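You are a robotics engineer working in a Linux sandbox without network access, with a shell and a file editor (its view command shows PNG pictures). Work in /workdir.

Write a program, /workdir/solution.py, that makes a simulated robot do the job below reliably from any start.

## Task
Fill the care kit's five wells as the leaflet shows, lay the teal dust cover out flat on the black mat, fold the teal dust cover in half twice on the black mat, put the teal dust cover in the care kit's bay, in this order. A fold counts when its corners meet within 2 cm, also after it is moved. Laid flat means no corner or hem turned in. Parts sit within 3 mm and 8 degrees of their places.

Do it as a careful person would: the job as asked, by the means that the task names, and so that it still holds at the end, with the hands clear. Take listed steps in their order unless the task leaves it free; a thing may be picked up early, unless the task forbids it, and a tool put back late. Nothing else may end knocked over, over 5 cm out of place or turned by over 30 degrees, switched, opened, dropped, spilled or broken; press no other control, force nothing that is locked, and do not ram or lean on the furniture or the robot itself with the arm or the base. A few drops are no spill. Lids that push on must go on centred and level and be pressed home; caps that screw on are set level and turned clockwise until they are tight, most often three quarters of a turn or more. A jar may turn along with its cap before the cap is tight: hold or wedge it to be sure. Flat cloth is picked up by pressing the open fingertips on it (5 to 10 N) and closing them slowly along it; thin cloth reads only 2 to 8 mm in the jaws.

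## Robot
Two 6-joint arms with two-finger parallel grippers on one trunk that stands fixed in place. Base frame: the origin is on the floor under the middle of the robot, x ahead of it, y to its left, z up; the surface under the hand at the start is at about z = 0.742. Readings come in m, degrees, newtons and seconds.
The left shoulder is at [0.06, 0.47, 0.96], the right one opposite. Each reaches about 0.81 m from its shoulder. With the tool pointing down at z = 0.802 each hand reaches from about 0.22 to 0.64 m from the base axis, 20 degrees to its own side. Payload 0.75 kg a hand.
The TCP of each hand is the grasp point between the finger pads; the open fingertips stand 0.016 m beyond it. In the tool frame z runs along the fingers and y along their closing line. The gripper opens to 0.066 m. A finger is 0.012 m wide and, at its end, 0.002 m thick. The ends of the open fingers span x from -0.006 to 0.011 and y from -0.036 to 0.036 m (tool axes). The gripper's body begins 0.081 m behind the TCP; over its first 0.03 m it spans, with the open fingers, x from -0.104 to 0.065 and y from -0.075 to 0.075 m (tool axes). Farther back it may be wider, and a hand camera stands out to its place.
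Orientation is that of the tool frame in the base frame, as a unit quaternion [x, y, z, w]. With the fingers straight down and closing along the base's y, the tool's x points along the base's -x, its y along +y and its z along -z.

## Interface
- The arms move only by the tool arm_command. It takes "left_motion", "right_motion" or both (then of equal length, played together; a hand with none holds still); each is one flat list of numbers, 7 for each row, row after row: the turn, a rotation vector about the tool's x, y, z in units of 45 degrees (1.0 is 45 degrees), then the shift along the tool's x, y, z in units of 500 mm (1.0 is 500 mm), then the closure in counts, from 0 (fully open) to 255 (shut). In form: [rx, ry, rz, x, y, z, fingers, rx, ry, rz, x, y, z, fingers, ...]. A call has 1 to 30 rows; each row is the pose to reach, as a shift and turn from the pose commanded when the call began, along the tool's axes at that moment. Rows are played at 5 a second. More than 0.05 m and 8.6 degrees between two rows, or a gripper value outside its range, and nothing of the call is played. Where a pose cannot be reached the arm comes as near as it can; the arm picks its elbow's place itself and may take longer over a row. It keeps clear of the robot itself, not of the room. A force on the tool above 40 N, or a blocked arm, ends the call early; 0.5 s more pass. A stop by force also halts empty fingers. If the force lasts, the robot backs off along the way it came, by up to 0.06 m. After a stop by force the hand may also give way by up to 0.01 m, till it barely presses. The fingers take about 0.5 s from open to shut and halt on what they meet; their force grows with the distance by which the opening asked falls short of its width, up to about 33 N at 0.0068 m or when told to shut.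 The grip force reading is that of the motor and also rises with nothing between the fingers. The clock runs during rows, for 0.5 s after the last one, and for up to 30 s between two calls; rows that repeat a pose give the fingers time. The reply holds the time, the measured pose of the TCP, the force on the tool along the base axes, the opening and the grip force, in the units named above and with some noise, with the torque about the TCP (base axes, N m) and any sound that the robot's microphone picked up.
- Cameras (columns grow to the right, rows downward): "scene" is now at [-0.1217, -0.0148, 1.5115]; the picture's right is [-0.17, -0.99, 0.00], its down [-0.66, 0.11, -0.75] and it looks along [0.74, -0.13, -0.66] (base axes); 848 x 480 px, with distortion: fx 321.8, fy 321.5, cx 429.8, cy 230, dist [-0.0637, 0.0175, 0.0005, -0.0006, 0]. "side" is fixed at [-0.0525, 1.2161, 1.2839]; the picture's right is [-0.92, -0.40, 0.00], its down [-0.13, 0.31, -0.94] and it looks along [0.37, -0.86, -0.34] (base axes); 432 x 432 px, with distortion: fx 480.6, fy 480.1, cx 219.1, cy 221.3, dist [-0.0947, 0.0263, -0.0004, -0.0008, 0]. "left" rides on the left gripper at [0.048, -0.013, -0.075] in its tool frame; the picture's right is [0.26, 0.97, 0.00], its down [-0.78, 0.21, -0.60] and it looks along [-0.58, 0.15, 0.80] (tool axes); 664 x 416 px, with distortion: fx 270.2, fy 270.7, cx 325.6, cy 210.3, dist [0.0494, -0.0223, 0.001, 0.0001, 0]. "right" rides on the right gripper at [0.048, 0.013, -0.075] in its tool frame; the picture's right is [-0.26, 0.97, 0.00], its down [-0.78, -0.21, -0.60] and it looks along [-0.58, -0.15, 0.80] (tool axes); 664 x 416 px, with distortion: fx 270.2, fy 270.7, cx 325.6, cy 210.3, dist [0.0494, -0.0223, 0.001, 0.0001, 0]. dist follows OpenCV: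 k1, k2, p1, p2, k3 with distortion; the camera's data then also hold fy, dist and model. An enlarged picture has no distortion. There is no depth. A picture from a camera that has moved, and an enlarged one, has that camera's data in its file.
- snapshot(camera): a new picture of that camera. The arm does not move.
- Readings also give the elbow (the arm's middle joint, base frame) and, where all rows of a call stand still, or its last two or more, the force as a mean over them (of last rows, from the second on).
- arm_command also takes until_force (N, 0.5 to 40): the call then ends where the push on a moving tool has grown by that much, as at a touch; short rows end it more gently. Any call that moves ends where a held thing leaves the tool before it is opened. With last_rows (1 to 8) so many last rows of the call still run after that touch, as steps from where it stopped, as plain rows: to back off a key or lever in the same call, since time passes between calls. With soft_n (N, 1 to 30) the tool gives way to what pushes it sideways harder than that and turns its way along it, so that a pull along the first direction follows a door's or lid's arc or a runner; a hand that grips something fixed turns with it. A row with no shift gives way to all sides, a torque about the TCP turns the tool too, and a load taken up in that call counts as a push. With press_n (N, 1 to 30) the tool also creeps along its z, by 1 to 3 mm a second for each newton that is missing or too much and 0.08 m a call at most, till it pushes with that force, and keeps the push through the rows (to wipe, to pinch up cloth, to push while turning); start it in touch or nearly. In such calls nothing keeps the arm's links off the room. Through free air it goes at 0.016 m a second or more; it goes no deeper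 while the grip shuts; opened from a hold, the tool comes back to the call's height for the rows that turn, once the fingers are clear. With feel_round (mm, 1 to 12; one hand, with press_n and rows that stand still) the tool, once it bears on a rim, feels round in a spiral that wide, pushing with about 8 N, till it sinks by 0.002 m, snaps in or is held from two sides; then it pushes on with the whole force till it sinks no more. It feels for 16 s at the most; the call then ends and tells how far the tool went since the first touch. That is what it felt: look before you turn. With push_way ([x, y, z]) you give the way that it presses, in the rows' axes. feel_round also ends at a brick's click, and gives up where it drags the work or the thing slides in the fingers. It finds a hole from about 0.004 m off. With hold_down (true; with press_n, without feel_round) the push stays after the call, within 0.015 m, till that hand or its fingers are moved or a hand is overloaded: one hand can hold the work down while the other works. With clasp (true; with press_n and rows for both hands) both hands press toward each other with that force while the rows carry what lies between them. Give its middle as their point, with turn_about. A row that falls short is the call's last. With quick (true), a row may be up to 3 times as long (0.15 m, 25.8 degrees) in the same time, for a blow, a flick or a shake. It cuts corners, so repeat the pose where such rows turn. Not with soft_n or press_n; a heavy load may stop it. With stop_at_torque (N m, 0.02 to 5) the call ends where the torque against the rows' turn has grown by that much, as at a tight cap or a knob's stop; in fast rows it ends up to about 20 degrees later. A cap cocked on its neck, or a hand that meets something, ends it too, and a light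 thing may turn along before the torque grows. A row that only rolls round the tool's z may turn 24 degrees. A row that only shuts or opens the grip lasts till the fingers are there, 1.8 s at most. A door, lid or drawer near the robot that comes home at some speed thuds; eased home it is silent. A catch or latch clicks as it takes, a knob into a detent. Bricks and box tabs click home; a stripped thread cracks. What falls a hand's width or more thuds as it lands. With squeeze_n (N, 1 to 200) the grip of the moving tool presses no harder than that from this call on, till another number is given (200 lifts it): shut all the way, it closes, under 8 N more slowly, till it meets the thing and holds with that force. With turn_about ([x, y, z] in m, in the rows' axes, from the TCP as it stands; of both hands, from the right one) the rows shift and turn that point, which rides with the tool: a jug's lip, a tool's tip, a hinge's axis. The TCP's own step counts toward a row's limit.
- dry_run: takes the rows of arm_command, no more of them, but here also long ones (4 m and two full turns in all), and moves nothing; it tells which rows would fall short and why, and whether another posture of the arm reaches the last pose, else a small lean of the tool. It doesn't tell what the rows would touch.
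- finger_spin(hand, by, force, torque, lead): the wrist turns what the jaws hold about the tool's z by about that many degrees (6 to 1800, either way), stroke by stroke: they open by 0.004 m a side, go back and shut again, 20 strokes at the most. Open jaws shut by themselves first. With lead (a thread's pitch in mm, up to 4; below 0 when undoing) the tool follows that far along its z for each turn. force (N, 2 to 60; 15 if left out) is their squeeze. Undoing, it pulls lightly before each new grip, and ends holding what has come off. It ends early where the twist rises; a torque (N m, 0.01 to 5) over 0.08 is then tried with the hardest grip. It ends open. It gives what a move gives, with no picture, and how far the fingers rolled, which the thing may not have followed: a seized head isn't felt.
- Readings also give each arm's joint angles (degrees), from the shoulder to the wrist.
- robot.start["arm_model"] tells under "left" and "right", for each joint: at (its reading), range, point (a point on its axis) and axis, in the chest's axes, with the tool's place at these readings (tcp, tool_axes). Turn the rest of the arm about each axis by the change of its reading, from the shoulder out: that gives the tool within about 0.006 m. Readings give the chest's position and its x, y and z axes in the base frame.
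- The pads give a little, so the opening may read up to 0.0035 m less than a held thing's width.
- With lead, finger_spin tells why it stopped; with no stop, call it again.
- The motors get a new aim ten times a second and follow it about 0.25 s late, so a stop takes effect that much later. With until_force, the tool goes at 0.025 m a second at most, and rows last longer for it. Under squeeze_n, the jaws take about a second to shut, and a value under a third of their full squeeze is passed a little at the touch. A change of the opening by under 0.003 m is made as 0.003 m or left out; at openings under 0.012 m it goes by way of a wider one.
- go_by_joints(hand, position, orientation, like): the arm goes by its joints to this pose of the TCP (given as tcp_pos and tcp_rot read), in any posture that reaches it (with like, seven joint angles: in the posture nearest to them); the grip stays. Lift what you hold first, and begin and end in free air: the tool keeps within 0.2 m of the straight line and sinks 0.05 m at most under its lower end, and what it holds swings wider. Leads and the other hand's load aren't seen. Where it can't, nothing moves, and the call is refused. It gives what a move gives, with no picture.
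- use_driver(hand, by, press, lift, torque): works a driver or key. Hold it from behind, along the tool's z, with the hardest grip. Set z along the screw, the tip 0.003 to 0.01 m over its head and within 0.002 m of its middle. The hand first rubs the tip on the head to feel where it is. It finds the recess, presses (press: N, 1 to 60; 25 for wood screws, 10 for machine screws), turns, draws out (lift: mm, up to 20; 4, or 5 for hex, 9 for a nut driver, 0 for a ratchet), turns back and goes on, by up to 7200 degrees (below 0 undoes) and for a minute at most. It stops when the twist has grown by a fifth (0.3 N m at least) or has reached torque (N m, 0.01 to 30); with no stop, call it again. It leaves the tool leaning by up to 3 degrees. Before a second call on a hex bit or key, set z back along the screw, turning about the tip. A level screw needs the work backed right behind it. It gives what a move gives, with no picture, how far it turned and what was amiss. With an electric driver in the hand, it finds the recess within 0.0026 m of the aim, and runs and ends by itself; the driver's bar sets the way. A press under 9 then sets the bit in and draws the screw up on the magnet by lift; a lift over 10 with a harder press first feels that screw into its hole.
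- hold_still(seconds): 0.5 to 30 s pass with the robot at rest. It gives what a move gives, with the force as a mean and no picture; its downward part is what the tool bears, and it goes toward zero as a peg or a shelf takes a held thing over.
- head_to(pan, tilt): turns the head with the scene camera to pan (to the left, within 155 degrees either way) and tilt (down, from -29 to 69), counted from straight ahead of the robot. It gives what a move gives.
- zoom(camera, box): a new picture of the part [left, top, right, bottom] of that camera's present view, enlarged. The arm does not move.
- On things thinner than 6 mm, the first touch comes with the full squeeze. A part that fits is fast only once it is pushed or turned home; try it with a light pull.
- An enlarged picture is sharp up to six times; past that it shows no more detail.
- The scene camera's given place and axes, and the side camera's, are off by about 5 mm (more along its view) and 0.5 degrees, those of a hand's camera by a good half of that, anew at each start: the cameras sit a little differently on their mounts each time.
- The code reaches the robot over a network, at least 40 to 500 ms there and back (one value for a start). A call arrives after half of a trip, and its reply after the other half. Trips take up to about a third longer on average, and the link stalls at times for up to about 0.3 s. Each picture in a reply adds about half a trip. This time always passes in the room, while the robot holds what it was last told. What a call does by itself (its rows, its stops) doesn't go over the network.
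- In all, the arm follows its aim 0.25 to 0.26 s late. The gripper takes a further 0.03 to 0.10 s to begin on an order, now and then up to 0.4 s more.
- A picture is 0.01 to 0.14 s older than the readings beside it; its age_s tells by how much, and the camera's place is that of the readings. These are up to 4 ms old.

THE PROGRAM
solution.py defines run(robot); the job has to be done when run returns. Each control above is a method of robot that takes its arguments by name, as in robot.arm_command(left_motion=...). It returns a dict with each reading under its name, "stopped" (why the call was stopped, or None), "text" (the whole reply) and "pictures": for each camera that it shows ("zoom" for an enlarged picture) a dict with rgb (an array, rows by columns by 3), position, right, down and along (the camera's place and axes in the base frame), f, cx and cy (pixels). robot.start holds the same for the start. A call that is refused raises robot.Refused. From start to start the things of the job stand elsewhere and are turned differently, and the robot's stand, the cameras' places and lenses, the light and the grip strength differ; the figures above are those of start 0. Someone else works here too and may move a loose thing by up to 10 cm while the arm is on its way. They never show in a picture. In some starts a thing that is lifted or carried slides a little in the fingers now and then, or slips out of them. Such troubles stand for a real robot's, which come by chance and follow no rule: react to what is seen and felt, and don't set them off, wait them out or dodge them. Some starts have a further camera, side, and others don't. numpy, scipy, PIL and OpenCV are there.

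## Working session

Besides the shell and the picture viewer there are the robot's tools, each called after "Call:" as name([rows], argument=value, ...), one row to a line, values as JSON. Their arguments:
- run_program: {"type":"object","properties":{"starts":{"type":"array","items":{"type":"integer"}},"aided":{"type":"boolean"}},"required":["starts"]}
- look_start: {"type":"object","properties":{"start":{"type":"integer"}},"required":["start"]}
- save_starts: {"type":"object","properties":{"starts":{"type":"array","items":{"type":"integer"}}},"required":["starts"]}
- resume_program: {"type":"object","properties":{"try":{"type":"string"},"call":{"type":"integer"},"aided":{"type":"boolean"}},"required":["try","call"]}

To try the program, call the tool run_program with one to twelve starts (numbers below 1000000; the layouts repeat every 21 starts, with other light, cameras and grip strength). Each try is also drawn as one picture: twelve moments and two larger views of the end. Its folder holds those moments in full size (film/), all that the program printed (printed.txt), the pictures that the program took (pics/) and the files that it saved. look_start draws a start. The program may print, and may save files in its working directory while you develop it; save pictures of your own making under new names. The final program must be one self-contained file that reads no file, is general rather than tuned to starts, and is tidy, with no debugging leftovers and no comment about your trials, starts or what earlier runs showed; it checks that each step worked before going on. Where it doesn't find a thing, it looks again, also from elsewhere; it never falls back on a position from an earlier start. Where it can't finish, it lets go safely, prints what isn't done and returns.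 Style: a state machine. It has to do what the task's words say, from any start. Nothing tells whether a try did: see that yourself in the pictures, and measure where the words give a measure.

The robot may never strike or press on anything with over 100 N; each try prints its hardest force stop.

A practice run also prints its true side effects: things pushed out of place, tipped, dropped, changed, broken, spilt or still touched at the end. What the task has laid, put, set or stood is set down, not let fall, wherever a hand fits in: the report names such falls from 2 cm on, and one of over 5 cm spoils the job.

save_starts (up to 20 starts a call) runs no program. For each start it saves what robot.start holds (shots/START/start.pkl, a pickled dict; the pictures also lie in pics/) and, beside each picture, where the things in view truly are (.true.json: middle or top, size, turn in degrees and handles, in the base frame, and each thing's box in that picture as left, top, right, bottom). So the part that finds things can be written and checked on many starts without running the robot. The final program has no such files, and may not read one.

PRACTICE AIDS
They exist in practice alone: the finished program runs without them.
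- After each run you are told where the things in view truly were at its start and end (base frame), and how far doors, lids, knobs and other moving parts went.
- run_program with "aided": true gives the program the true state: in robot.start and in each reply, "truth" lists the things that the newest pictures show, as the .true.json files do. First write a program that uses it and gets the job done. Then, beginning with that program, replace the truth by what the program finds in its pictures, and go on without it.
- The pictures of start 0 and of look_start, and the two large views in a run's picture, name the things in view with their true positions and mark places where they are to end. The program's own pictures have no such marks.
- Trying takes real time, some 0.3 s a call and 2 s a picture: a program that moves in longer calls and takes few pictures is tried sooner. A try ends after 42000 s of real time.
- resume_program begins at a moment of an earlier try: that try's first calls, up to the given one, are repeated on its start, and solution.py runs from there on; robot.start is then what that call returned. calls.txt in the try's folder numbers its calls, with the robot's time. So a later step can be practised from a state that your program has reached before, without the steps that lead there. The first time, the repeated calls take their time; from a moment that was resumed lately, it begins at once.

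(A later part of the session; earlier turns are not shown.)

```bash
cd /workdir/dev; sed -n 1,345p p8_job.py; cat devkit.py exp15.py
```

```text
# ---------------------------------------------------------------- the job

class Job:
    def __init__(self, robot):
        self.rig = Rig(robot)
        self.mat = None
        self.blocks = []
        self.holder = None
        self.lays = 0
        self.cloth = None
        self.missed = []
        self.kit, self.leaflet, self.heap_block = None, [], []
        self.places, self.packed, self.tries = {}, set(), collections.Counter()
        self.number = self.move = self.load = self.head_sighting = None

    def rest_pose(self, name):
        arm = self.rig[name]
        bearing = SIDE[name] * 30
        return at(arm.shoulder[:2] + 0.28 * way(bearing), 1.06), attitude(bearing)

    def survey(self):
        rig = self.rig
        for name in HANDS:
            rig.jump(name, rig[name].posture(*self.rest_pose(name)))
        for pan, tilt in ((0, 48), (-15, 44), (15, 44), (0, 56)):
            rig.turn_head(pan, tilt)
            mat = find_mat(rig.look("scene"))
            if mat is None:
                continue
            camera = rig.enlarge(at(mat.outline(0.04), MAT_Z))
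            fitted = fit_head(camera, mat)
            if fitted is not None:
                true, self.mat = fitted
                rig.head_turn, rig.head_shift = camera.axes.T @ true.axes, (true.pos - camera.pos) @ camera.axes
                rig.head = rig.head.placed(true.axes, true.pos)
                return "calibrate"
        raise Trouble("the black mat is not in sight")

    def calibrate(self):
        rig = self.rig
        for name in HANDS:
            arm, cameras = rig[name], []
            for attempt in range(3):
                for q, _ in lookouts(arm, self.mat, 10 if attempt == 0 else 6, attempt):
                    rig.jump(name, q)
                    cameras.append(rig.look(name))
                misfit = fit_arm(arm, self.mat, cameras)
                if misfit < 0.5:
                    break
            else:
                raise Trouble(f"the {name} arm could not be calibrated")
            print(f"{name} arm calibrated to {misfit:.2f} px")
            rig.jump(name, arm.posture(*self.rest_pose(name)))
        return "next_item"

    def resting(self, names):
        """The rest poses of those of these hands that are elsewhere."""
        return {name: self.rest_pose(name) for name in names if length(self.rig[name].pose[0] - self.rest_pose(name)[0]) > 0.04}

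    def park(self, names=HANDS):
        if self.resting(names):
            travel(self.rig, self.resting(names), self.blocks)

    # ------------------------------------------------------------ filling the wells

    def on_table(self, point):
        x, y = self.mat.local(point)
        return -0.24 < x < 0.42 and abs(y) < 0.7 and all(block.aside(np.asarray(point)) > 0 for block in self.leaflet)

    def base_at(self, point):
        """The height of what would bear a thing here; None off the table."""
        if not self.on_table(point):
            return None
        if self.kit.block.aside(point) < 0:
            return FLOOR_Z if (point[:2] - self.kit.centre) @ self.kit.axes[0] > 0.035 else WELL_Z + 0.002
        return MAT_Z if (abs(self.mat.local(point)) < MAT_HALF).all() else TABLE_Z

    def around(self, number):
        """All that stands on the table, but for this item and the case."""
        return self.leaflet + self.heap_block + [block_of(ITEMS[k], place) for k, place in self.places.items() if k != number]

    def screens(self, kit):
        return [hull_points(ITEMS[k], kit.seat(k), WELL_Z - FLOOR_Z + 0.004) for k in self.packed]

    def see_half(self, side):
        corners = self.mat.place([[x, side * y] for x in (-0.24, 0.27) for y in (-0.1, 0.66)])
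        return self.rig.enlarge(np.vstack([at(corners, TABLE_Z), at(corners, TABLE_Z + 0.08)]))

    def see_kit(self):
        """Finds the case; returns the picture that shows it."""
        for side in (-1, 1, -1):
            camera = self.see_half(side)
            kit = find_kit(camera, self.on_table)
            if kit is not None:
                self.kit, shares = fit_kit(camera, kit, self.screens(kit))
                hook("kit", self, camera, shares)
                if shares.sum() > 0.5:
                    return camera
        raise Trouble("the care kit is not in sight")

    def seated(self, camera, number):
        item, seat = ITEMS[number], self.kit.seat(number)
        sighting = sight_near(camera, item, seat, 0.0)
        if sighting is None:
            return False
        place, share = fit_place(item, [sighting], seat, np.diag([0.0003, 0.0003, 0.01]))
        hook("seated", self, number, place.foot - seat.foot, share)
        return share > 0.3 and length(place.foot - seat.foot) < 0.003

    def see_table(self):
        """Finds the leaflet, the case, the containers and the heap of the dust cover."""
        self.leaflet = self.leaflet or find_leaflet(self.rig.head, self.mat)
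        cameras = [self.see_kit()]
        self.packed = {k for k in range(len(ITEMS)) if self.seated(cameras[0], k)}
        self.places = {k: self.kit.seat(k) for k in self.packed}
        if len(self.packed) < len(ITEMS):
            cameras.append(self.see_half(1))
            hook("left", self, cameras[1])
            self.see_items(cameras)
            heaps = [find_cloth(camera) for camera in cameras]
            self.heap_block = [Heap(heap) for heap in heaps if heap is not None]
        else:
            self.heap_block = []
        self.blocks = self.around(None) + [self.kit.block]

    def see_items(self, cameras):
        for k in set(range(len(ITEMS))) - set(self.places):
            fits = [fit for fit in (find_item(camera, ITEMS[k], self.base_at) for camera in cameras) if fit]
            if fits:
                self.places[k] = max(fits, key=lambda fit: fit[0])[1]
                hook("found", self, k, fits)

    def next_item(self):
        self.park()
        self.see_table()
        waiting = [k for k in range(len(ITEMS)) if k not in self.packed and self.tries[k] < 7]
        if not waiting:
            self.heap_block = []
            self.blocks = self.around(None) + [self.kit.block]
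            return "inspect"
        self.number = waiting[0]
        self.tries[self.number] += 1
        return "plan_item" if self.number in self.places else "search"

    def search(self):
        """Looks for a container with the hand cameras, from above."""
        rig, (x, y) = self.rig, self.mat.centre
        for name, spot in (("left", (x - 0.1, y + 0.45)), ("left", (x + 0.05, y + 0.3)), ("left", (x, max(y, 0.0))),
                           ("right", (x, min(y, 0.0))), ("right", (x - 0.05, y - 0.4))):
            goal = leaned(rig[name], at(spot, 0.98), attitude(rig[name].bearing(spot), -10))
            travel(rig, {name: goal, **self.resting([OTHER[name]])}, self.blocks, FULL_OPENING)
            self.see_items([rig.look(name)])
            if self.number in self.places:
                return "plan_item"
        self.tries[self.number] += 3
        raise Trouble(f"the {ITEMS[self.number].name} is not in sight")

    def free_spots(self, item, blocks, cost):
        """Level places with room round them, the cheapest first."""
        spots = Grid(self.mat.centre - [0.17, 0.25], self.mat.centre + [0.14, 0.58], 0.02).xy.reshape(-1, 2)
        room = np.min([block.aside(spots) for block in blocks], 0) - item.radius
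        edge = abs((abs(self.mat.local(spots)) - MAT_HALF).max(1)) - item.radius
        costs = np.where((room > 0.025) & (edge > 0.006), cost(spots) + 40 * np.maximum(0.07 - room, 0), np.inf)
        return [at(spots[k], self.base_at(spots[k])) for k in np.argsort(costs)[:24] if costs[k] < np.inf]

    def moves(self):
        """Ways to get the container into its well or nearer to that, the most direct first."""
        item, place, seat = ITEMS[self.number], self.places[self.number], self.kit.seat(self.number)
        arms, others = list(self.rig.arms.values()), self.around(self.number)
        blocks = others + [self.kit.block] * bool(self.kit.block.aside(middle_of(item, place)) > 0)

        def stretch(spots):
            return sum(40 * np.maximum(length(spots - arm.shoulder[:2]) - 0.55, 0) for arm in arms) + 8 * abs(spots[:, 0] - 0.38)

        if stands(place):
            yield plan_move(arms, item, place, seat, others, True)
        for spot in self.free_spots(item, others + [self.kit.block], stretch):
            move = length(spot - place.foot) > 0.03 and plan_move(arms, item, place, Place(spot, UP), blocks)
            if move and plan_move(arms, item, move.goal, seat, others, True):
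                yield move
        near = self.free_spots(item, others + [self.kit.block],
                               lambda spots: 10 * length(spots - [0.38, np.clip(place.foot[1], -0.35, 0.45)]))[::3]
        for spot in near:
            yield plan_move(arms, item, place, Place(spot, UP), blocks)
        for spot, arm in itertools.product(near, arms):
            yield plan_move([arm], item, place, lying(item, spot, arm.bearing(spot) + 180, spot[2]), blocks)

    def plan_item(self):
        self.move = next(filter(None, self.moves()), None)
        if self.move is None:
            self.tries[self.number] += 3
            raise Trouble(f"no hand can take the {ITEMS[self.number].name} where it is")
        hook("plan", self)
        return "grasp"

    def grasp(self):
        """Looks at the container again from just above, and takes it."""
        rig, move, item, place = self.rig, self.move, ITEMS[self.number], self.places[self.number]
        name, arm, opening = move.name, rig[move.name], clear_opening(item)
        upright_on_base = place.axis[2] > 0.999 and self.kit.block.aside(place.foot) > 0
        sightings = [] if upright_on_base else [sight_near(rig.enlarge(hull_points(item, place), 12), item, place, 0.01)]
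        above = block_of(item, place).top + (0.015 if upright_on_base else 0.06)
        hover = lifted(arm, grip_pose(place, move.take, move.height, move.depth), above)
        self.blocks = self.around(None) + [self.kit.block]
        travel(rig, {name: hover, **self.resting([OTHER[name]])}, self.blocks, opening, 0.87)
        camera = rig.look(name)
        sightings.append(sight_near(camera, item, place, 0.01 if upright_on_base else 0.05))
        if None in sightings:
            raise Trouble(f"the {item.name} is no longer where it was")
        if upright_on_base:
            seen, share = fit_place(item, sightings, place, 0.01 * np.eye(3)[:2])
        else:
            seen, share = fit_place(item, sightings, place, 0.02 * np.eye(3), 15 * np.eye(3))
        hook("grasp", self, camera, place, seen, share)
        if share < 0.3:
            raise Trouble(f"the {item.name} does not stand as it did")
        self.places[self.number] = seen
        if length(middle_of(item, seen) - middle_of(item, place)) > 0.01 or seen.axis @ place.axis < 0.985:
            self.tries[self.number] += 1
            return "plan_item" if self.tries[self.number] < 7 else "next_item"
        pose = grip_pose(seen, swing_onto(place.axis, seen.axis) @ move.take, move.height, move.depth)
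        if not rig.move({name: [pose]}, 0.08):
            raise Trouble(f"the hand was stopped at the {item.name}")
        rig.settle({name: pose}, 0.0012, 2)
        self.load = Load(arm, item, seen)
        hook("at", self, pose)
        for _ in range(2):
            if rig.jaws([name], 0.0, squeeze_n=SQUEEZE):
                break
        if not self.load.held():
            raise Slip(f"the fingers missed the {item.name}")
        return "deliver"

    def bring(self, place, axes):
        """Carries the load to this place in the air."""
        load, name = self.load, self.move.name
        goal = load.pose_for(place, axes)
        goal = leaned(load.arm, goal[0] + goal[1] @ TIP, goal[1], 0.587)
        lowest = load.arm.tip[2] + 0.025
        carry_along(self.rig, route(self.rig, {name: goal}, self.around(self.number) + [self.kit.block],
                                    lowest + np.arange(0, 0.17, 0.02), load.points))
        if not load.held():
            raise Slip(f"the {load.item.name} has slipped")

    def deliver(self):
        """Carries the container to just above its goal, and looks how it sits in the hand."""
        move, load = self.move, self.load
        goal = self.kit.seat(self.number, WELL_Z + 0.032) if move.packs else Place(move.goal.foot + 0.02 * UP, move.goal.axis)
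        self.bring(goal, move.put)
        camera = self.rig.look(move.name)
        hook("over", self, camera)
        load.review(camera)
        if not move.packs:
            return "set_down"
        grown = load.item._replace(radius=load.item.radius + 0.0015)
        kit, shares = fit_kit(camera, self.kit, self.screens(self.kit) + [hull_points(grown, load.place, -0.002)])
        hook("wells", self, kit, shares)
        if shares[self.number] > 0.2 or shares.sum() > 0.7:
            self.kit = kit
            return "insert"
        self.tries[self.number] += 1
        self.bring(Place(self.places[self.number].foot + 0.02 * UP, UP), move.take)
        self.move = move._replace(goal=self.places[self.number], put=move.take, packs=False)
        return "set_down"

    def lower(self, place, rows):
        """Takes the load on to a place just below; returns by how much it stays above it."""
        rig, name = self.rig, self.move.name
        rig.send({name: rig.creep(name, self.load.pose_for(place, self.move.put), rows)})
        hook("lowered", self, place)
        if not self.load.held():
            raise Slip(f"the {self.load.item.name} has slipped")
        return self.load.place.foot[2] - place.foot[2]

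    def release(self, opening):
        name, self.load = self.move.name, None
        self.rig.move({name: [self.rig[name].pose]}, opening=opening, squeeze_n=200)

    def set_down(self):
        goal = self.move.goal
        self.lower(Place(goal.foot + 0.005 * UP, goal.axis), 2)
        self.lower(Place(goal.foot - 0.003 * UP, goal.axis), 3)
        seen = self.load.place
        self.places[self.number] = Place(at(seen.foot, goal.foot[2]), goal.axis)
        self.release(clear_opening(ITEMS[self.number]))
        return "plan_item" if stands(goal) and self.tries[self.number] == 1 else "next_item"

    def insert(self):
        """Lowers the container into its well, feeling for it if it meets the rim, and presses it home."""
        rig, number, load, name = self.rig, self.number, self.load, self.move.name
        for height, rows in ((0.015, 3), (0.007, 2)):
            self.lower(self.kit.seat(number, WELL_Z + height), rows)
        rig.settle({name: load.pose_for(self.kit.seat(number, WELL_Z + 0.006), self.move.put)}, 0.0008, 2)
        if self.lower(self.kit.seat(number, WELL_Z - 0.007), 4) > 0.005:
            rig.move({name: [load.arm.pose]})
            rig.send({name: [np.r_[load.arm.aim, load.arm.grip]] * 3}, press_n=12, feel_round=4, push_way=(-load.axis).tolist())
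            load.arm.aim, load.arm.adrift = load.arm.q - load.arm.play(load.arm.q)[0], True
            hook("felt", self)
            if load.place.foot[2] > WELL_Z - 0.003:
                self.tries[number] += 1
                if self.tries[number] < 7:
                    return "deliver"
                raise Trouble(f"the {load.item.name} does not go into its well")
        seat = load.place.foot
        if self.lower(Place(at(seat, FLOOR_Z - 0.003), UP), 4) > 0.0055:
            self.lower(Place(at(seat, FLOOR_Z - 0.005), UP), 2)
        self.places[number] = self.kit.seat(number)
        self.packed.add(number)
        self.release(clear_opening(load.item, True))
        self.blocks = self.around(None) + [self.kit.block]
        return "next_item"

    def recover_item(self):
        """Puts back what the hand still holds, and starts on the container afresh."""
        if self.load is not None and self.load.held():
            place = self.places[self.number]
            self.bring(Place(place.foot + 0.02 * UP, place.axis), self.move.take)
            self.move = self.move._replace(goal=place, put=self.move.take, packs=False)
            self.set_down()
        elif self.load is not None:
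            self.release(clear_opening(self.load.item))
            self.rig.wait(2.0)
        return "next_item"

    # ------------------------------------------------------------ spreading the cloth

    def see_cloth(self, tag):
        for grow in ((0.04, 0.08), (0.2, 0.45)):
            camera = self.rig.enlarge(at(self.mat.place((MAT_HALF + grow) * [[-1, -1], [1, -1], [1, 1], [-1, 1]]), MAT_Z))
            self.cloth = find_cloth(camera)
            hook("see", self, camera, tag)
            if self.cloth is not None and (self.holder or not self.cloth.cut_off):
                break
        if self.cloth is None:
            raise Trouble("the dust cover is not in sight")
        return self.cloth

    def lies_flat(self, cloth):
        corners = cloth.corners()
        sides = length(corners - np.roll(corners, -1, 0)) - np.tile(CLOTH, 2)
        print("flat?", round(cloth.area / CLOTH.prod(), 3), sides.round(3), abs(self.mat.local(corners)).max(0).round(3))
        return cloth.area > 0.95 * CLOTH.prod() and abs(sides).max() < 0.02 and (abs(self.mat.local(corners)) < MAT_HALF).all()

    def inspect(self):

# ================= DEV
import pickle, time, os, json, io, glob
np.set_printoptions(precision=4,suppress=True,linewidth=200)
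class Spy:
    def __init__(s,robot): s._r=robot; s.start=robot.start; s.Refused=robot.Refused; s.n=0; s.truth=robot.start.get('truth'); s.t=robot.start.get('t',0); s.last=robot.start
    def __getattr__(s,k):
        f=getattr(s._r,k)
        def g(**kw):
            s.n+=1; r=f(**kw)
            if r.get('truth'): s.truth=r['truth']
            if 't' in r: s.t=r['t']; s.last=r
            if r.get('stopped'): print('   [stopped]',s.n,r['stopped'])
            for key in r:
                if 'short' in key or 'sound' in key or 'hear' in key: print('   [reply]',s.n,key,r[key])
            return r
        return g
    def thing(s,n):
        for t in s.truth or []:
            if n in t['name']: return t
LOG=[]
def keep(job,cam,tag,**kw):
    d=dict(cam.__dict__); d.update(tag=tag,n=job.rig.robot.n,truth=job.rig.robot.truth,poses={h:(*job.rig[h].pose,job.rig[h].opening) for h in HANDS},**kw)
    with open('log.pkl','ab') as f: pickle.dump(d,f)
    return cam
def start_key(robot):
    s=robot.start['pictures']['scene']; return '%.1f_%.1f_%.1f'%(s['f'],s['cx'],s['cy'])
def ckpt(job,**kw):
    rig=job.rig; spy=rig.robot; rig.robot=None; head=rig.head
    if head is not None: rig.head=copy.copy(head); rig.head.rgb=None
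    with open('ckpt_%d.pkl'%spy.n,'wb') as f: pickle.dump(dict(key=np.r_[spy.t,spy.last['left_tcp_pos'],spy.last['right_tcp_pos']],n=spy.n,blob=dumps(job),kw=kw),f)
    rig.robot=spy; rig.head=head
class _P(pickle.Pickler):
    def persistent_id(s,o):
        if isinstance(o,type) and globals().get(o.__name__) is o and o.__module__==Job.__module__: return o.__name__
class _U(pickle.Unpickler):
    def persistent_load(s,n): return globals()[n]
def dumps(o):
    b=io.BytesIO(); _P(b,protocol=2).dump(o); return b.getvalue()
def loads(b): return _U(io.BytesIO(b)).load()
def resumed(robot):
    st=robot.start; key=np.r_[st['t'],st['left_tcp_pos'],st['right_tcp_pos']]; best=None
    for fn in glob.glob('/workdir/runs/*/ckpt_*.pkl'):
        d=pickle.load(open(fn,'rb')); e=abs(d['key']-key)@np.r_[.01,np.ones(6)]
        if best is None or e<best[0]: best=e,fn,d
    print('resumed from',best[:2]); job=loads(best[2]['blob']); spy=Spy(robot); spy.n=best[2]['n']; job.rig.robot=spy; job.rig.note(dict(st,stopped=None)); job.kw=best[2]['kw']
    return spy,job,job.rig
def use_cal(job,fn):
    d=pickle.load(open(fn,'rb')); rig=job.rig
    for h in HANDS: rig[h].fit=d[h]
    job.mat=Mat(*d['mat']); rig.head_turn,rig.head_shift=d['head']; rig.look('scene')
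def quick_setup(robot):
    if robot.start['t']>0: return resumed(robot)
    spy=Spy(robot); job=Job(spy); rig=job.rig; fn='/workdir/dev/cache/cal_%s.pkl'%start_key(robot)
    job.survey()
    if os.path.exists(fn): use_cal(job,fn)
    else:
        job.calibrate(); d={h:rig[h].fit for h in HANDS}; d['mat']=(job.mat.centre,job.mat.turn); d['head']=(rig.head_turn,rig.head_shift)
        pickle.dump(d,open('cal_%s.pkl'%start_key(robot),'wb'))
    return spy,job,rig
def dev_blocks(job):
    c=job.mat.centre
    return [Block(c+[0,-.395],.774,half=(.188,.12)),Block(c+[-.148,-.39],.842,.02,half=(0,.07)),Block(c+[.33,0.03],.85,half=(.1,.25)),Block(c+[.37,0.03],1.01,half=(.08,.25))]
def own(spy): return np.array(spy.thing('cover')['own_corners'])
def status(rig,h,goal=None,tag=''):
    a=rig[h]; p,R=a.pose
    print('%s n%d t%.1f %s tip'%(tag,rig.robot.n,rig.robot.t,h[0]),a.tip,'' if goal is None else 'err %s %s dq %s'%(((p-goal[0])*1e3).round(1),np.degrees(rotvec(R@goal[1].T)).round(1),np.degrees(a.q-a.solve(*goal,a.q)).round(2)),'F',a.force,'w',a.opening,lean(rig,h))

import builtins
def print(*a,**k):
    with open('out.txt','a') as f: builtins.print(*a,**k,file=f)
def cover(spy):
    t=spy.thing('cover')
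    return None if t is None else 'open %.2f top %.3f corners %s'%(t['lies_open'],t['top_z'],t['own_corners'])
_send=Rig.send
def _logged_send(self,tracks,**o):
    ok=_send(self,tracks,**o)
    with open('joints.pkl','ab') as f:
        pickle.dump(dict(n=self.robot.n,ok=ok,moved=list(tracks),**{h:(self[h].aim.copy(),self[h].q.copy(),self[h].force,np.array(self.robot.last[h+'_torque']),self[h].adrift,self[h].jacobian(*[self[h].chain(self[h].q)[i] for i in (0,2,3)]),self[h].load(*[self[h].chain(self[h].q)[i] for i in (0,2,3)])) for h in HANDS}),f)
    return ok
Rig.send=_logged_send
def variant(tag):
    for k in range(100):
        try: os.mkdir('/workdir/dev/cache/var_%s_%d'%(tag,k)); return k
        except FileExistsError: pass
def lean(rig,h): R=rig[h].pose[1]; return 'bank %.2f tilt %.2f'%(np.degrees(np.arcsin(R[2,1])),np.degrees(np.arcsin(R[2,0])))
def corners_txt(spy):
    t=spy.thing('cover')
    if t is None: return None
    C=np.array(t['own_corners']); return 'open %.2f top %.3f %s sides %s diag %s'%(t['lies_open'],t['top_z'],C.tolist(),length(C-np.roll(C,-1,0)).round(3),length(C[:2]-C[2:]).round(3))
PICS={'hover':False,'down':True,'lift':True}
def item_truth(spy,k):
    t=spy.thing(('tub','bottle','tap tube','gun','vial')[k] if k else 'grease tub'); return t and (t['centre'],t['tilt'])
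def hook(kind,*a):
    if kind=='kit': job,cam,sh=a; keep(job,cam,'kit'); print('  kit',job.kit.centre,round(job.kit.turn,2),sh.round(2),'true bay',(job.rig.robot.thing('bay') or {}).get('top'))
    elif kind=='left': keep(a[0],a[1],'left')
    elif kind=='seated': job,k,d,sh=a; print('  seated?',k,(d*1e3).round(1),round(sh,2),item_truth(job.rig.robot,k))
    elif kind=='found':
        job,k,f=a
        if job.places[k].axis[2]<.99 or max(x[0] for x in f)<1.5: print('  found',k,[round(x[0],2) for x in f],job.places[k],item_truth(job.rig.robot,k))
    elif kind=='plan': v=a[0].move; print('  PLAN',a[0].number,v.name,'packs' if v.packs else v.goal,'lean %.0f az %.0f > %.0f'%(np.degrees(np.arccos(min(1,-v.take[2,2]))),azimuth_of(v.take),azimuth_of(v.put)))
    elif kind=='grasp': job,cam,p,q,sh=a; keep(job,cam,'grasp%d%s'%(job.number,job.move.name[0])); print('  hover shift',((q.foot-p.foot)*1e3).round(1),'share %.2f'%sh,q.axis,item_truth(job.rig.robot,job.number))
    elif kind=='at': job,pose=a; print('  at err',((job.load.arm.pose[0]-pose[0])*1e3).round(1),'hold',job.load.foot,job.load.axis)
    elif kind=='over': job,cam=a; keep(job,cam,'over%d%s'%(job.number,job.move.name[0]),load=tuple(job.load.place)); print('  over w %.4f'%job.load.arm.opening,job.load.place,item_truth(job.rig.robot,job.number))
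    elif kind=='review': l,q,sh=a; p=l.place; print('  review foot',((q.foot-p.foot)*1e3).round(1),'axis',np.degrees(q.axis-p.axis).round(1),'share %.2f'%sh)
    elif kind=='wells': job,k,sh=a; print('  wells',((k.seat(job.number).foot-job.kit.seat(job.number).foot)*1e3).round(1),round(k.turn-job.kit.turn,2),sh.round(2))
    elif kind=='lowered': job,p=a; l=job.load; print('  lowered %.3f err'%p.foot[2],((l.place.foot-p.foot)*1e3).round(1),'tilt',np.degrees(l.place.axis[:2]).round(1),'F',l.arm.force,'w',l.arm.opening)
    elif kind=='felt': print('  FELT',a[0].rig.robot.last['text'][:400],a[0].load.place)
    elif kind in('hover','down','shut','lift'):
        rig,P=a
        for h,p in P.items():
            if kind=='hover': print('  PINCH',h,'cost %.2f'%p.cost,p.point,'w %.3f az %.0f tilt %.0f'%(p.opening,p.azimuth,p.tilt),p.layers,p.still)
            else: status(rig,h,None,'  '+kind+' off %s'%((rig[h].pose[0]-p.pose(.035*(kind=='lift'),None if kind=='down' else 0)[0])*1e3).round(1))
            if PICS.get(kind): keep(JOB,rig.look(h),kind+h[0])
    elif kind=='open':
        rig,P=a; print('  opened',corners_txt(rig.robot))
        for h in P: keep(JOB,rig.look(h),kind+h[0])
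    elif kind=='see':
        job,cam,tag=a; keep(job,cam,tag); print('SEE',tag,job.rig.robot.n,corners_txt(job.rig.robot),'area',job.cloth and round(job.cloth.area,4))
    elif kind=='hung':
        job=a[0]; y=job.mat.centre[1]; keep(job,job.rig.enlarge(np.array([[.27,y-.28,1.09],[.27,y+.28,1.09],[.27,y,.74]])),'hung'); print('HUNG',corners_txt(job.rig.robot),[job.rig[h].opening for h in HANDS])
    elif kind=='folded':
        job,goals=a
        for h in goals: status(job.rig,h,None,'  folded goal %s'%goals[h]); keep(job,job.rig.look(h),'folded'+h[0])
        print('  ',corners_txt(job.rig.robot))
    elif kind=='bay':
        job=a[0]; x,y=job.bay; keep(job,job.rig.enlarge(at([[x-.25,y-.16],[x-.25,y+.16],[x+.2,y-.16],[x+.2,y+.16]],MAT_Z)),'bay'); print('BAY',corners_txt(job.rig.robot))
ITEM_STATES=('next_item','search','plan_item','grasp','deliver','set_down','insert','recover_item')
def drive(job,state,limit,until=()):
    global JOB; JOB=job; spy=job.rig.robot; import traceback; fails=0
    while state and spy.t<limit and state not in until:
        print('== STATE',state,spy.n,'t %.0f'%spy.t); ckpt(job,state=state)
        try: state=getattr(job,state)()
        except Trouble as e:
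            print('SLIP' if isinstance(e,Slip) else 'TROUBLE',e); fails+=1
            state=None if state.startswith('recover') or fails>15 else 'recover_item' if state in ITEM_STATES else 'recover'
        except Exception: print(traceback.format_exc()); break
    print('== END',state,spy.n,spy.t); ckpt(job,state=state)
def run(robot):
    spy,job,rig=quick_setup(robot)
    drive(job,'next_item',420,('inspect',))
```

```bash
cd /workdir/dev; sed -n 345,580p p8_job.py; cat p6_cloth.py
```

```text
    def inspect(self):
        self.holder = None
        self.park()
        cloth = self.see_cloth("inspect")
        if self.lies_flat(cloth):
            print("the dust cover lies flat")
            return "fold_once"
        hems = cloth.long_hems()
        print("hems", [round(hem[0], 2) for hem in hems])
        for doubt, *tips in hems:
            if doubt < 1.5 and self.lays < 4:
                pinches = self.plan_pair(cloth, tips)
                if pinches:
                    self.lays += 1
                    return "lay_flat" if self.take(pinches) else "inspect"
        self.lays = 0
        return "pick_up"

    def plan_pair(self, cloth, tips):
        """Pinches for the left and the right hand at these two tips, or None."""
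        pinches = {}
        for name, tip in zip(HANDS, tips):
            pinches[name] = plan_tip_pinch(self.rig[name], cloth, tip, self.blocks)
        if None in pinches.values():
            return None
        gap = between_hands(*(plan.pose() for plan in pinches.values()))
        return pinches if gap > 0.02 else None

    def take(self, pinches):
        """Pinches the cloth; unless every hand gets hold of it, they all put it down again."""
        if len(pinch(self.rig, pinches, self.blocks)) == len(pinches):
            self.missed = []
            return True
        print("a pinch missed the dust cover")
        self.missed += [plan.point for plan in pinches.values()]
        self.put_down(pinches)
        return False

    def put_down(self, names):
        rig = self.rig
        held = [name for name in names if holds(rig[name])]
        if held:
            rig.move({name: [leaned(rig[name], at(rig[name].tip, MAT_Z + 0.012), rig[name].pose[1], 0.585)] for name in held}, 0.1)
        let_go(rig, dict.fromkeys(names, np.zeros(2)))

    def pick_up(self):
        """Takes the tip that looks most like a corner."""
        cloth, options = self.cloth, []
        for tip, name in itertools.product(cloth.tips, HANDS):
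            plan = plan_tip_pinch(self.rig[name], cloth, tip, self.blocks)
            if plan:
                missed = sum(length(point - plan.point) < 0.03 for point in self.missed)
                options.append((max(tip.angle, 100) / 20 + 10 * tip.clutter + 0.3 * plan.cost + missed, name, plan))
        if not options:
            raise Trouble("no hand can pinch the dust cover where it lies")
        _, name, plan = min(options, key=lambda option: option[0])
        if not self.take({name: plan}):
            return "inspect"
        self.holder = name
        return "trail"

    def trail(self):
        """Lets the cloth hang from one hand and trails it over the mat: what hung lowest is a corner."""
        rig, name = self.rig, self.holder
        arm, side, middle = rig[name], SIDE[name], self.mat.centre
        spot, direction = np.array([middle[0] - 0.1, np.clip(-0.16 * side, middle[1] - 0.17, middle[1] + 0.17)]), way(72 * side)
        azimuth, tip = azimuth_of(arm.pose[1]), arm.tip
        carry(rig, {name: [upright(arm, tip + 0.12 * UP, azimuth), upright(arm, at((tip[:2] + spot) / 2, 1.1), azimuth),
                           upright(arm, at(spot, 1.27), arm.bearing(spot))]}, 0.18)
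        rig.wait(1.0)
        carry(rig, {name: [upright(arm, at(spot + direction * out, z), arm.bearing(spot))
                           for out, z in ((0.1, 1.2), (0.22, 1.09), (0.33, 0.99), (0.44, 0.95))]})
        self.direction = direction
        return "take_tail"

    def tail_of(self, cloth):
        tip = min(cloth.tips, key=lambda tip: tip.point @ self.direction)
        outermost = cloth.points[np.argmin(cloth.points @ self.direction)]
        return tip if (tip.point - outermost) @ self.direction < 0.015 else cloth.tip_at(outermost)

    def take_tail(self):
        rig, name, other = self.rig, self.holder, OTHER[self.holder]
        cloth = self.see_cloth("tail")
        tail = self.tail_of(cloth)
        reach = length(at(tail.point, MAT_Z) - rig[name].tip)
        print("tail", tail, "reach", reach)
        if reach > 0.455:
            for _ in range(3):
                plan = plan_tip_pinch(rig[other], cloth, tail, self.blocks)
                if plan is None:
                    break
                if pinch(rig, {other: plan}, self.blocks):
                    return "lay_diagonal"
                let_go(rig, {other: -self.direction})
                self.park([other])
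                cloth = self.see_cloth("tail")
                tail = self.tail_of(cloth)
        self.heap(tail.point + self.direction * min(0.28, 0.7 * reach))
        for _ in range(3):
            self.park()
            cloth = self.see_cloth("tail2")
            tail = self.tail_of(cloth)
            plans = [(plan_tip_pinch(rig[hand], cloth, tail, self.blocks), hand) for hand in HANDS]
            plans = sorted((option for option in plans if option[0]), key=lambda option: option[0].cost)
            if not plans:
                break
            if self.take({plans[0][1]: plans[0][0]}):
                self.holder = plans[0][1]
                return "trail"
        return "inspect"

    def heap(self, place):
        """Sets what the holding hand has down on the mat."""
        name, self.holder = self.holder, None
        arm = self.rig[name]
        place = self.mat.place(np.clip(self.mat.local(place), 0.07 - MAT_HALF, MAT_HALF - 0.07))
        carry(self.rig, {name: [upright(arm, at(place, MAT_Z + 0.04), azimuth_of(arm.pose[1]))]}, 0.16)
        let_go(self.rig, {name: np.zeros(2)}, 0.04)

    def carry_pair(self, steps, azimuths, speed=0.13):
        """Both hands, level with each other, through steps of (x, y, z, distance between them)."""
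        carry(self.rig, {name: [upright(self.rig[name], [x, y + SIDE[name] * apart / 2, z], azimuths[name])
                                for x, y, z, apart in steps] for name in HANDS}, speed)

    def lay_diagonal(self):
        """Held by two opposite corners, the cloth lands as two triangles, with a long hem on top."""
        rig, (x, y) = self.rig, self.mat.centre + [0, 0.02]
        azimuths = {name: -45 * SIDE[name] for name in HANDS}
        middle = (rig["left"].tip + rig["right"].tip) / 2
        self.carry_pair([(x - 0.06, (middle[1] + y) / 2, 1.0, 0.38), (x - 0.12, y, 1.05, 0.44), (x - 0.2, y, 1.03, 0.475)], azimuths)
        rig.wait(0.7)
        self.carry_pair([(x - 0.19, y, 0.99, 0.475), (x + 0.04, y, 0.78, 0.475), (x + 0.09, y, 0.76, 0.475),
                         (x + 0.1, y, 0.752, 0.475)], azimuths, 0.11)
        let_go(rig, {name: way(45 * SIDE[name]) for name in HANDS})
        return "inspect"

    def lay_flat(self):
        """Held by the ends of a long hem, the cloth hangs open and is drawn out over the mat."""
        rig, (x, y) = self.rig, self.mat.centre - [0, 0.015 * np.sign(self.mat.centre[1]) - 0.005]
        between = rig["left"].tip - rig["right"].tip
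        azimuths = {name: azimuth_of(rig[name].pose[1]) + 90 - heading(between) for name in HANDS}
        middle, apart = rig["right"].tip + between / 2, CLOTH[1] - 0.024
        self.carry_pair([(middle[0] / 2 + 0.19, (middle[1] + y) / 2, 0.98, min(length(between), apart)),
                         (x - 0.13, y, 1.09, apart), (x - 0.21, y, 1.07, apart)], azimuths)
        rig.wait(0.7)
        hook("hung", self)
        self.carry_pair([(x - 0.19, y, 1.03, apart), (x + 0.03, y, 0.815, apart), (x + 0.085, y, 0.772, apart),
                         (x + 0.11, y, 0.756, apart + 0.004), (x + 0.118, y, 0.75, apart + 0.006)], azimuths, 0.1)
        let_go(rig, {name: way(30 * SIDE[name]) for name in HANDS})
        return "inspect"

    # ------------------------------------------------------------ folding and stowing

    def fold_path(self, name, plan, goal, height):
        """Poses that take a pinched edge over to the goal without dragging the layer below."""
        span, azimuth = length(goal - plan.point), azimuth_of(plan.axes)
        return [upright(self.rig[name], at(plan.point + share * (goal - plan.point), MAT_Z + max(rise * span, height)), azimuth)
                for share, rise in ((0.14, 0.17), (0.4, 0.38), (0.6, 0.38), (0.9, 0.11), (1.0, 0.0))]

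    def fold_once(self):
        """Both hands bring the far corners onto the near ones."""
        rig, cloth = self.rig, self.cloth
        near_left, far_left, far_right, near_right = (cloth.tip_at(corner) for corner in cloth.corners())
        pinches = self.plan_pair(cloth, (far_left, far_right))
        if pinches is None or not self.take(pinches):
            return "inspect"
        goals = {name: tip.point + 0.014 * tip.inward for name, tip in zip(HANDS, (near_left, near_right))}
        carry(rig, {name: self.fold_path(name, pinches[name], goals[name], 0.012) for name in HANDS}, 0.09)
        hook("folded", self, goals)
        let_go(rig, {name: way(180 - 30 * SIDE[name]) for name in HANDS})
        self.park()
        self.see_cloth("fold1")
        return "fold_twice"

    def fold_twice(self):
        """One hand brings the middle of one end of the strip onto the other end."""
        rig, cloth = self.rig, self.cloth
        name = "left" if self.mat.centre[1] > 0 else "right"
        box = cloth.box()
        ends = [box[:2].mean(0), box[2:].mean(0)][::int(SIDE[name])]
        along = unit(ends[1] - ends[0])
        plan = plan_pinch(rig[name], cloth, ends[0] + 0.018 * along, heading(along), self.blocks, 0.044, thickness=0.004)
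        if plan is None or not self.take({name: plan}):
            return None
        goal = ends[1] - 0.015 * along
        carry(rig, {name: self.fold_path(name, plan, goal, 0.016)}, 0.09)
        hook("folded", self, {name: goal})
        let_go(rig, {name: along}, 0.03)
        self.park()
        self.see_cloth("fold2")
        self.direction = along
        return "stow"

    def stow(self):
        """The right hand takes all layers by their free end and draws the packet out in the bay."""
        rig, cloth, arm = self.rig, self.cloth, self.rig["right"]
        box = cloth.box()
        ends = sorted([box[:2].mean(0), box[2:].mean(0)], key=lambda end: -end @ self.direction)
        along = unit(ends[1] - ends[0])
        plan = plan_pinch(arm, cloth, ends[0] + 0.02 * along, heading(along), self.blocks, 0.055, thickness=0.008)
        if plan is None or not self.take({"right": plan}):
            return None
        x, y = self.bay
        azimuth = azimuth_of(plan.axes)
        turned = azimuth + wrap(-heading(along), 180)
        turned += 180 * (wrap(turned - 10) < -90) * (abs(turned + 180 - azimuth) < 120)
        carry(rig, {"right": [upright(arm, at(plan.point + 0.08 * along, 0.86), azimuth),
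                              upright(arm, at(plan.point + 0.16 * along, 1.0), azimuth),
                              upright(arm, [x - 0.04, y + 0.15, 1.02], (azimuth + turned) / 2),
                              upright(arm, [x - 0.1, y, 1.0], turned)]}, 0.11)
        rig.wait(1.0)
        carry(rig, {"right": [upright(arm, [x + ahead, y, z], turned)
                              for ahead, z in ((-0.09, 0.96), (0.06, 0.8), (0.095, 0.772), (0.11, 0.762))]}, 0.09)
        let_go(rig, {"right": np.zeros(2)}, 0.035)
        self.park()
        hook("bay", self)
        return None

    def recover(self):
        """After a slip: sets down what a hand still holds, and looks afresh."""
        held = [name for name in HANDS if holds(self.rig[name])]
        if len(held) == 1:
            self.holder = held[0]
            let_go(self.rig, {OTHER[held[0]]: np.zeros(2)})
            self.park([OTHER[held[0]]])
            return "trail"
        self.put_down(HANDS)
        return "inspect"

# ---------------------------------------------------------------- seeing the cloth

CLOTH = np.array([0.30, 0.44])  # along x and y, once it is laid out
CLOTH_Z = MAT_Z + 0.0012

Tip = collections.namedtuple("Tip", "point inward angle clutter")


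def teal(camera):
    """Mask of the cloth's colour."""
    red, green, blue = cv2.split(cv2.GaussianBlur(camera.rgb.astype(np.float32), (0, 0), 0.8))
    cyan = np.minimum(green, blue)
    return (cyan - red > 0.24 * cyan + 4) & (abs(green - blue) < 0.55 * (np.maximum(green, blue) - red))


def dark_lines(camera, mask):
    """The thin shadows that hems and folds throw on the cloth below them, from 0 to 1."""
    value = cv2.GaussianBlur(np.log(camera.rgb[..., 1:].astype(np.float32).mean(2) + 3), (0, 0), 1.0)
    xx, yy, xy = (cv2.Sobel(value, -1, dx, dy, ksize=3) / 4 for dx, dy in ((2, 0), (0, 2), (1, 1)))
    ridge = (xx + yy) / 2 + np.hypot((xx - yy) / 2, xy)
    within = cv2.erode(mask.astype(np.uint8), np.ones((5, 5), np.uint8)) > 0
    grain = max(float(np.median(ridge[within])), 0.002) if within.any() else 1.0
    return cv2.dilate(np.clip(ridge / (3 * grain) - 1, 0, 1) * within, np.ones((3, 3), np.uint8))


class Outline:
    """The cloth's silhouette and the lines within it, laid onto the mat's plane."""

    def __init__(self, camera, contour, z):
        self.cut_off = bool(((contour < 2) | (contour > camera.size - 3)).any())
        points = camera.ground(ndimage.gaussian_filter1d(contour, 1.0, axis=0, mode="wrap"), z)[:, :2]
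        if cv2.contourArea(points.astype(np.float32), True) < 0:
            points = points[::-1]
        closed = np.vstack([points, points[:1]])
        run = np.r_[0, np.cumsum(length(np.diff(closed, axis=0)))]
        marks = np.arange(0, run[-1], 0.001)
        self.points = np.c_[np.interp(marks, run, closed[:, 0]), np.interp(marks, run, closed[:, 1])]
        self.area = cv2.contourArea(points.astype(np.float32))
        self.grid = Grid(points.min(0) - 0.06, points.max(0) + 0.06, 0.001)
        self.mask = self.grid.fill(points)
        self.centre = self.grid.xy[self.mask].mean(0)
        self.depth = self.grid.cell * (ndimage.distance_transform_edt(self.mask) - ndimage.distance_transform_edt(~self.mask))
        seen = cv2.fillPoly(np.zeros(camera.rgb.shape[:2], np.uint8), [contour.astype(np.int32)], 1)
        self.lines = self.grid.view(camera, z, dark_lines(camera, seen))
        self.tips = self.find_tips()

    def inside(self, xy):
        """How far inside the silhouette these points lie; below zero outside."""
        return self.grid.read(self.depth, xy, -0.06, 1)

    def find_tips(self):
        """The places where the silhouette comes to a point."""
        def opening_angle(reach):
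            ahead, behind = (np.roll(self.points, k, 0) - self.points for k in (-reach, reach))
            angle = np.arctan2((normal_of(ahead) * behind).sum(1), (ahead * behind).sum(1)) % (2 * np.pi)
            return np.degrees(angle), unit(unit(ahead) + unit(behind))

        wide, inward = opening_angle(25)
        angle = 0.6 * wide + 0.4 * opening_angle(8)[0]
        tips = []
        for i in np.flatnonzero((angle == ndimage.minimum_filter1d(angle, 51, mode="wrap")) & (angle < 150)):
            near = self.mask & (length(self.grid.xy - self.points[i]) < 0.035)
            tips.append(Tip(self.points[i], inward[i], angle[i], float(self.lines[near].mean()) if near.any() else 1.0))
        return tips

    def hem_between(self, start, end):
        """The likeliest hem from one point to another: the share of it that shows, and its length."""
        along, offsets = np.linspace(start, end, int(length(end - start) / 0.004)), np.arange(-0.06, 0.0601, 0.002)
        step = length(along[1] - along[0])
        places = along[:, None] + offsets[:, None] * normal_of(unit(end - start))
        shows = np.maximum(self.grid.read(self.lines, places, 0.0, 1), abs(self.inside(places)) < 0.003)
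        moves = np.arange(-2, 3)
        detour = 2 * (np.hypot(1, moves * 0.002 / step) - 1)
        cost, origins = abs(offsets) * 1000, []
        for row in shows[1:]:
            options = np.array([np.roll(np.r_[cost, [1e3] * 2], move)[:-2] for move in moves]) + detour[:, None]
            origins.append(moves[options.argmin(0)])
            cost = options.min(0) + 1 - row
        path = [int(np.argmin(cost + abs(offsets) * 1000))]
        for origin in reversed(origins):
            path.append(path[-1] - origin[path[-1]])
        path = np.array(path[::-1])
        rise = np.diff(ndimage.gaussian_filter1d(offsets[path], 2, mode="nearest"))
        return float(shows[np.arange(len(path)), path].mean()), float(np.hypot(step, rise).sum())

    def long_hems(self):
        """Pairs of tips that look like the ends of a long hem, as (doubt, left tip, right tip), best first."""
        found = []
        for one, two in itertools.combinations([tip for tip in self.tips if tip.angle < 135], 2):
            if CLOTH[1] - 0.09 < length(one.point - two.point) < CLOTH[1] + 0.025:
                share, span = self.hem_between(one.point, two.point)
                ends = sum(2 * tip.clutter + max(0.0, tip.angle - 100) / 100 for tip in (one, two))
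                far_side = (one.point[0] + two.point[0]) / 2 > self.centre[0] + 0.02
                doubt = 4 * (1 - share) + 20 * max(0.0, abs(span - CLOTH[1] + 0.005) - 0.01) + ends + 0.3 * far_side
                found.append((doubt, *sorted((one, two), key=lambda tip: -tip.point[1])))
        return sorted(found, key=lambda hem: hem[0])

    def box(self):
        """Corners of the tightest rectangle: near left, far left, far right, near right."""
        corners = cv2.boxPoints(cv2.minAreaRect(self.points.astype(np.float32))).astype(float)
        return corners[[np.argmax(corners @ way(direction)) for direction in (135, 45, -45, -135)]]

    def corners(self):
        """The silhouette's outermost points toward the corners of its box."""
        box = self.box()
        outward = unit(box - np.roll(box, 1, 0)) + unit(box - np.roll(box, -1, 0))
        return self.points[np.argmax(self.points @ outward.T, 0)]

    def tip_at(self, point):
        near = self.grid.xy[self.mask & (length(self.grid.xy - point) < 0.035)]
        return Tip(point, unit(near.mean(0) - point), 360 * len(near) * self.grid.cell ** 2 / (math.pi * 0.035 ** 2), 0.0)

    def bite(self, spot, jaw_way, widest):
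        """Middle and opening of jaws that close through the spot: astride the cloth, or else across its nearer edge."""
        steps, direction = np.arange(-0.06, 0.0601, 0.001), way(jaw_way)
        lines = spot + steps[:, None, None] * direction + np.array([[-0.006], [0.0], [0.006]]) * normal_of(direction)
        free = (self.inside(lines) < 0).all(1)
        low, high = max(steps[free & (steps < 0)], default=-0.06), min(steps[free & (steps > 0)], default=0.06)
        if high - low < 0.052:
            return spot + direction * (low + high) / 2, min(high - low + 0.018, 0.064)
        edge, sign = (low, 1) if -low < high else (high, -1)
        return spot + direction * (edge + sign * (widest / 2 - 0.007)), widest


def find_cloth(camera, z=CLOTH_Z):
    mask = cv2.morphologyEx(teal(camera).astype(np.uint8), cv2.MORPH_OPEN, np.ones((2, 2), np.uint8))
    mask = cv2.morphologyEx(mask, cv2.MORPH_CLOSE, np.ones((3, 3), np.uint8))
    contours = [c[:, 0].astype(float) for c in cv2.findContours(mask, cv2.RETR_EXTERNAL, cv2.CHAIN_APPROX_NONE)[0]
                if len(c) > 20]
    contours = [c for c in contours if (camera.ray(c)[:, 2] < -0.2).all() and camera.ground(c, z)[:, 0].min() < 0.8]
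    if not contours:
        return None
    outline = Outline(camera, max(contours, key=lambda c: cv2.contourArea(c.astype(np.float32))), z)
    return outline if outline.area > 0.003 else None
```

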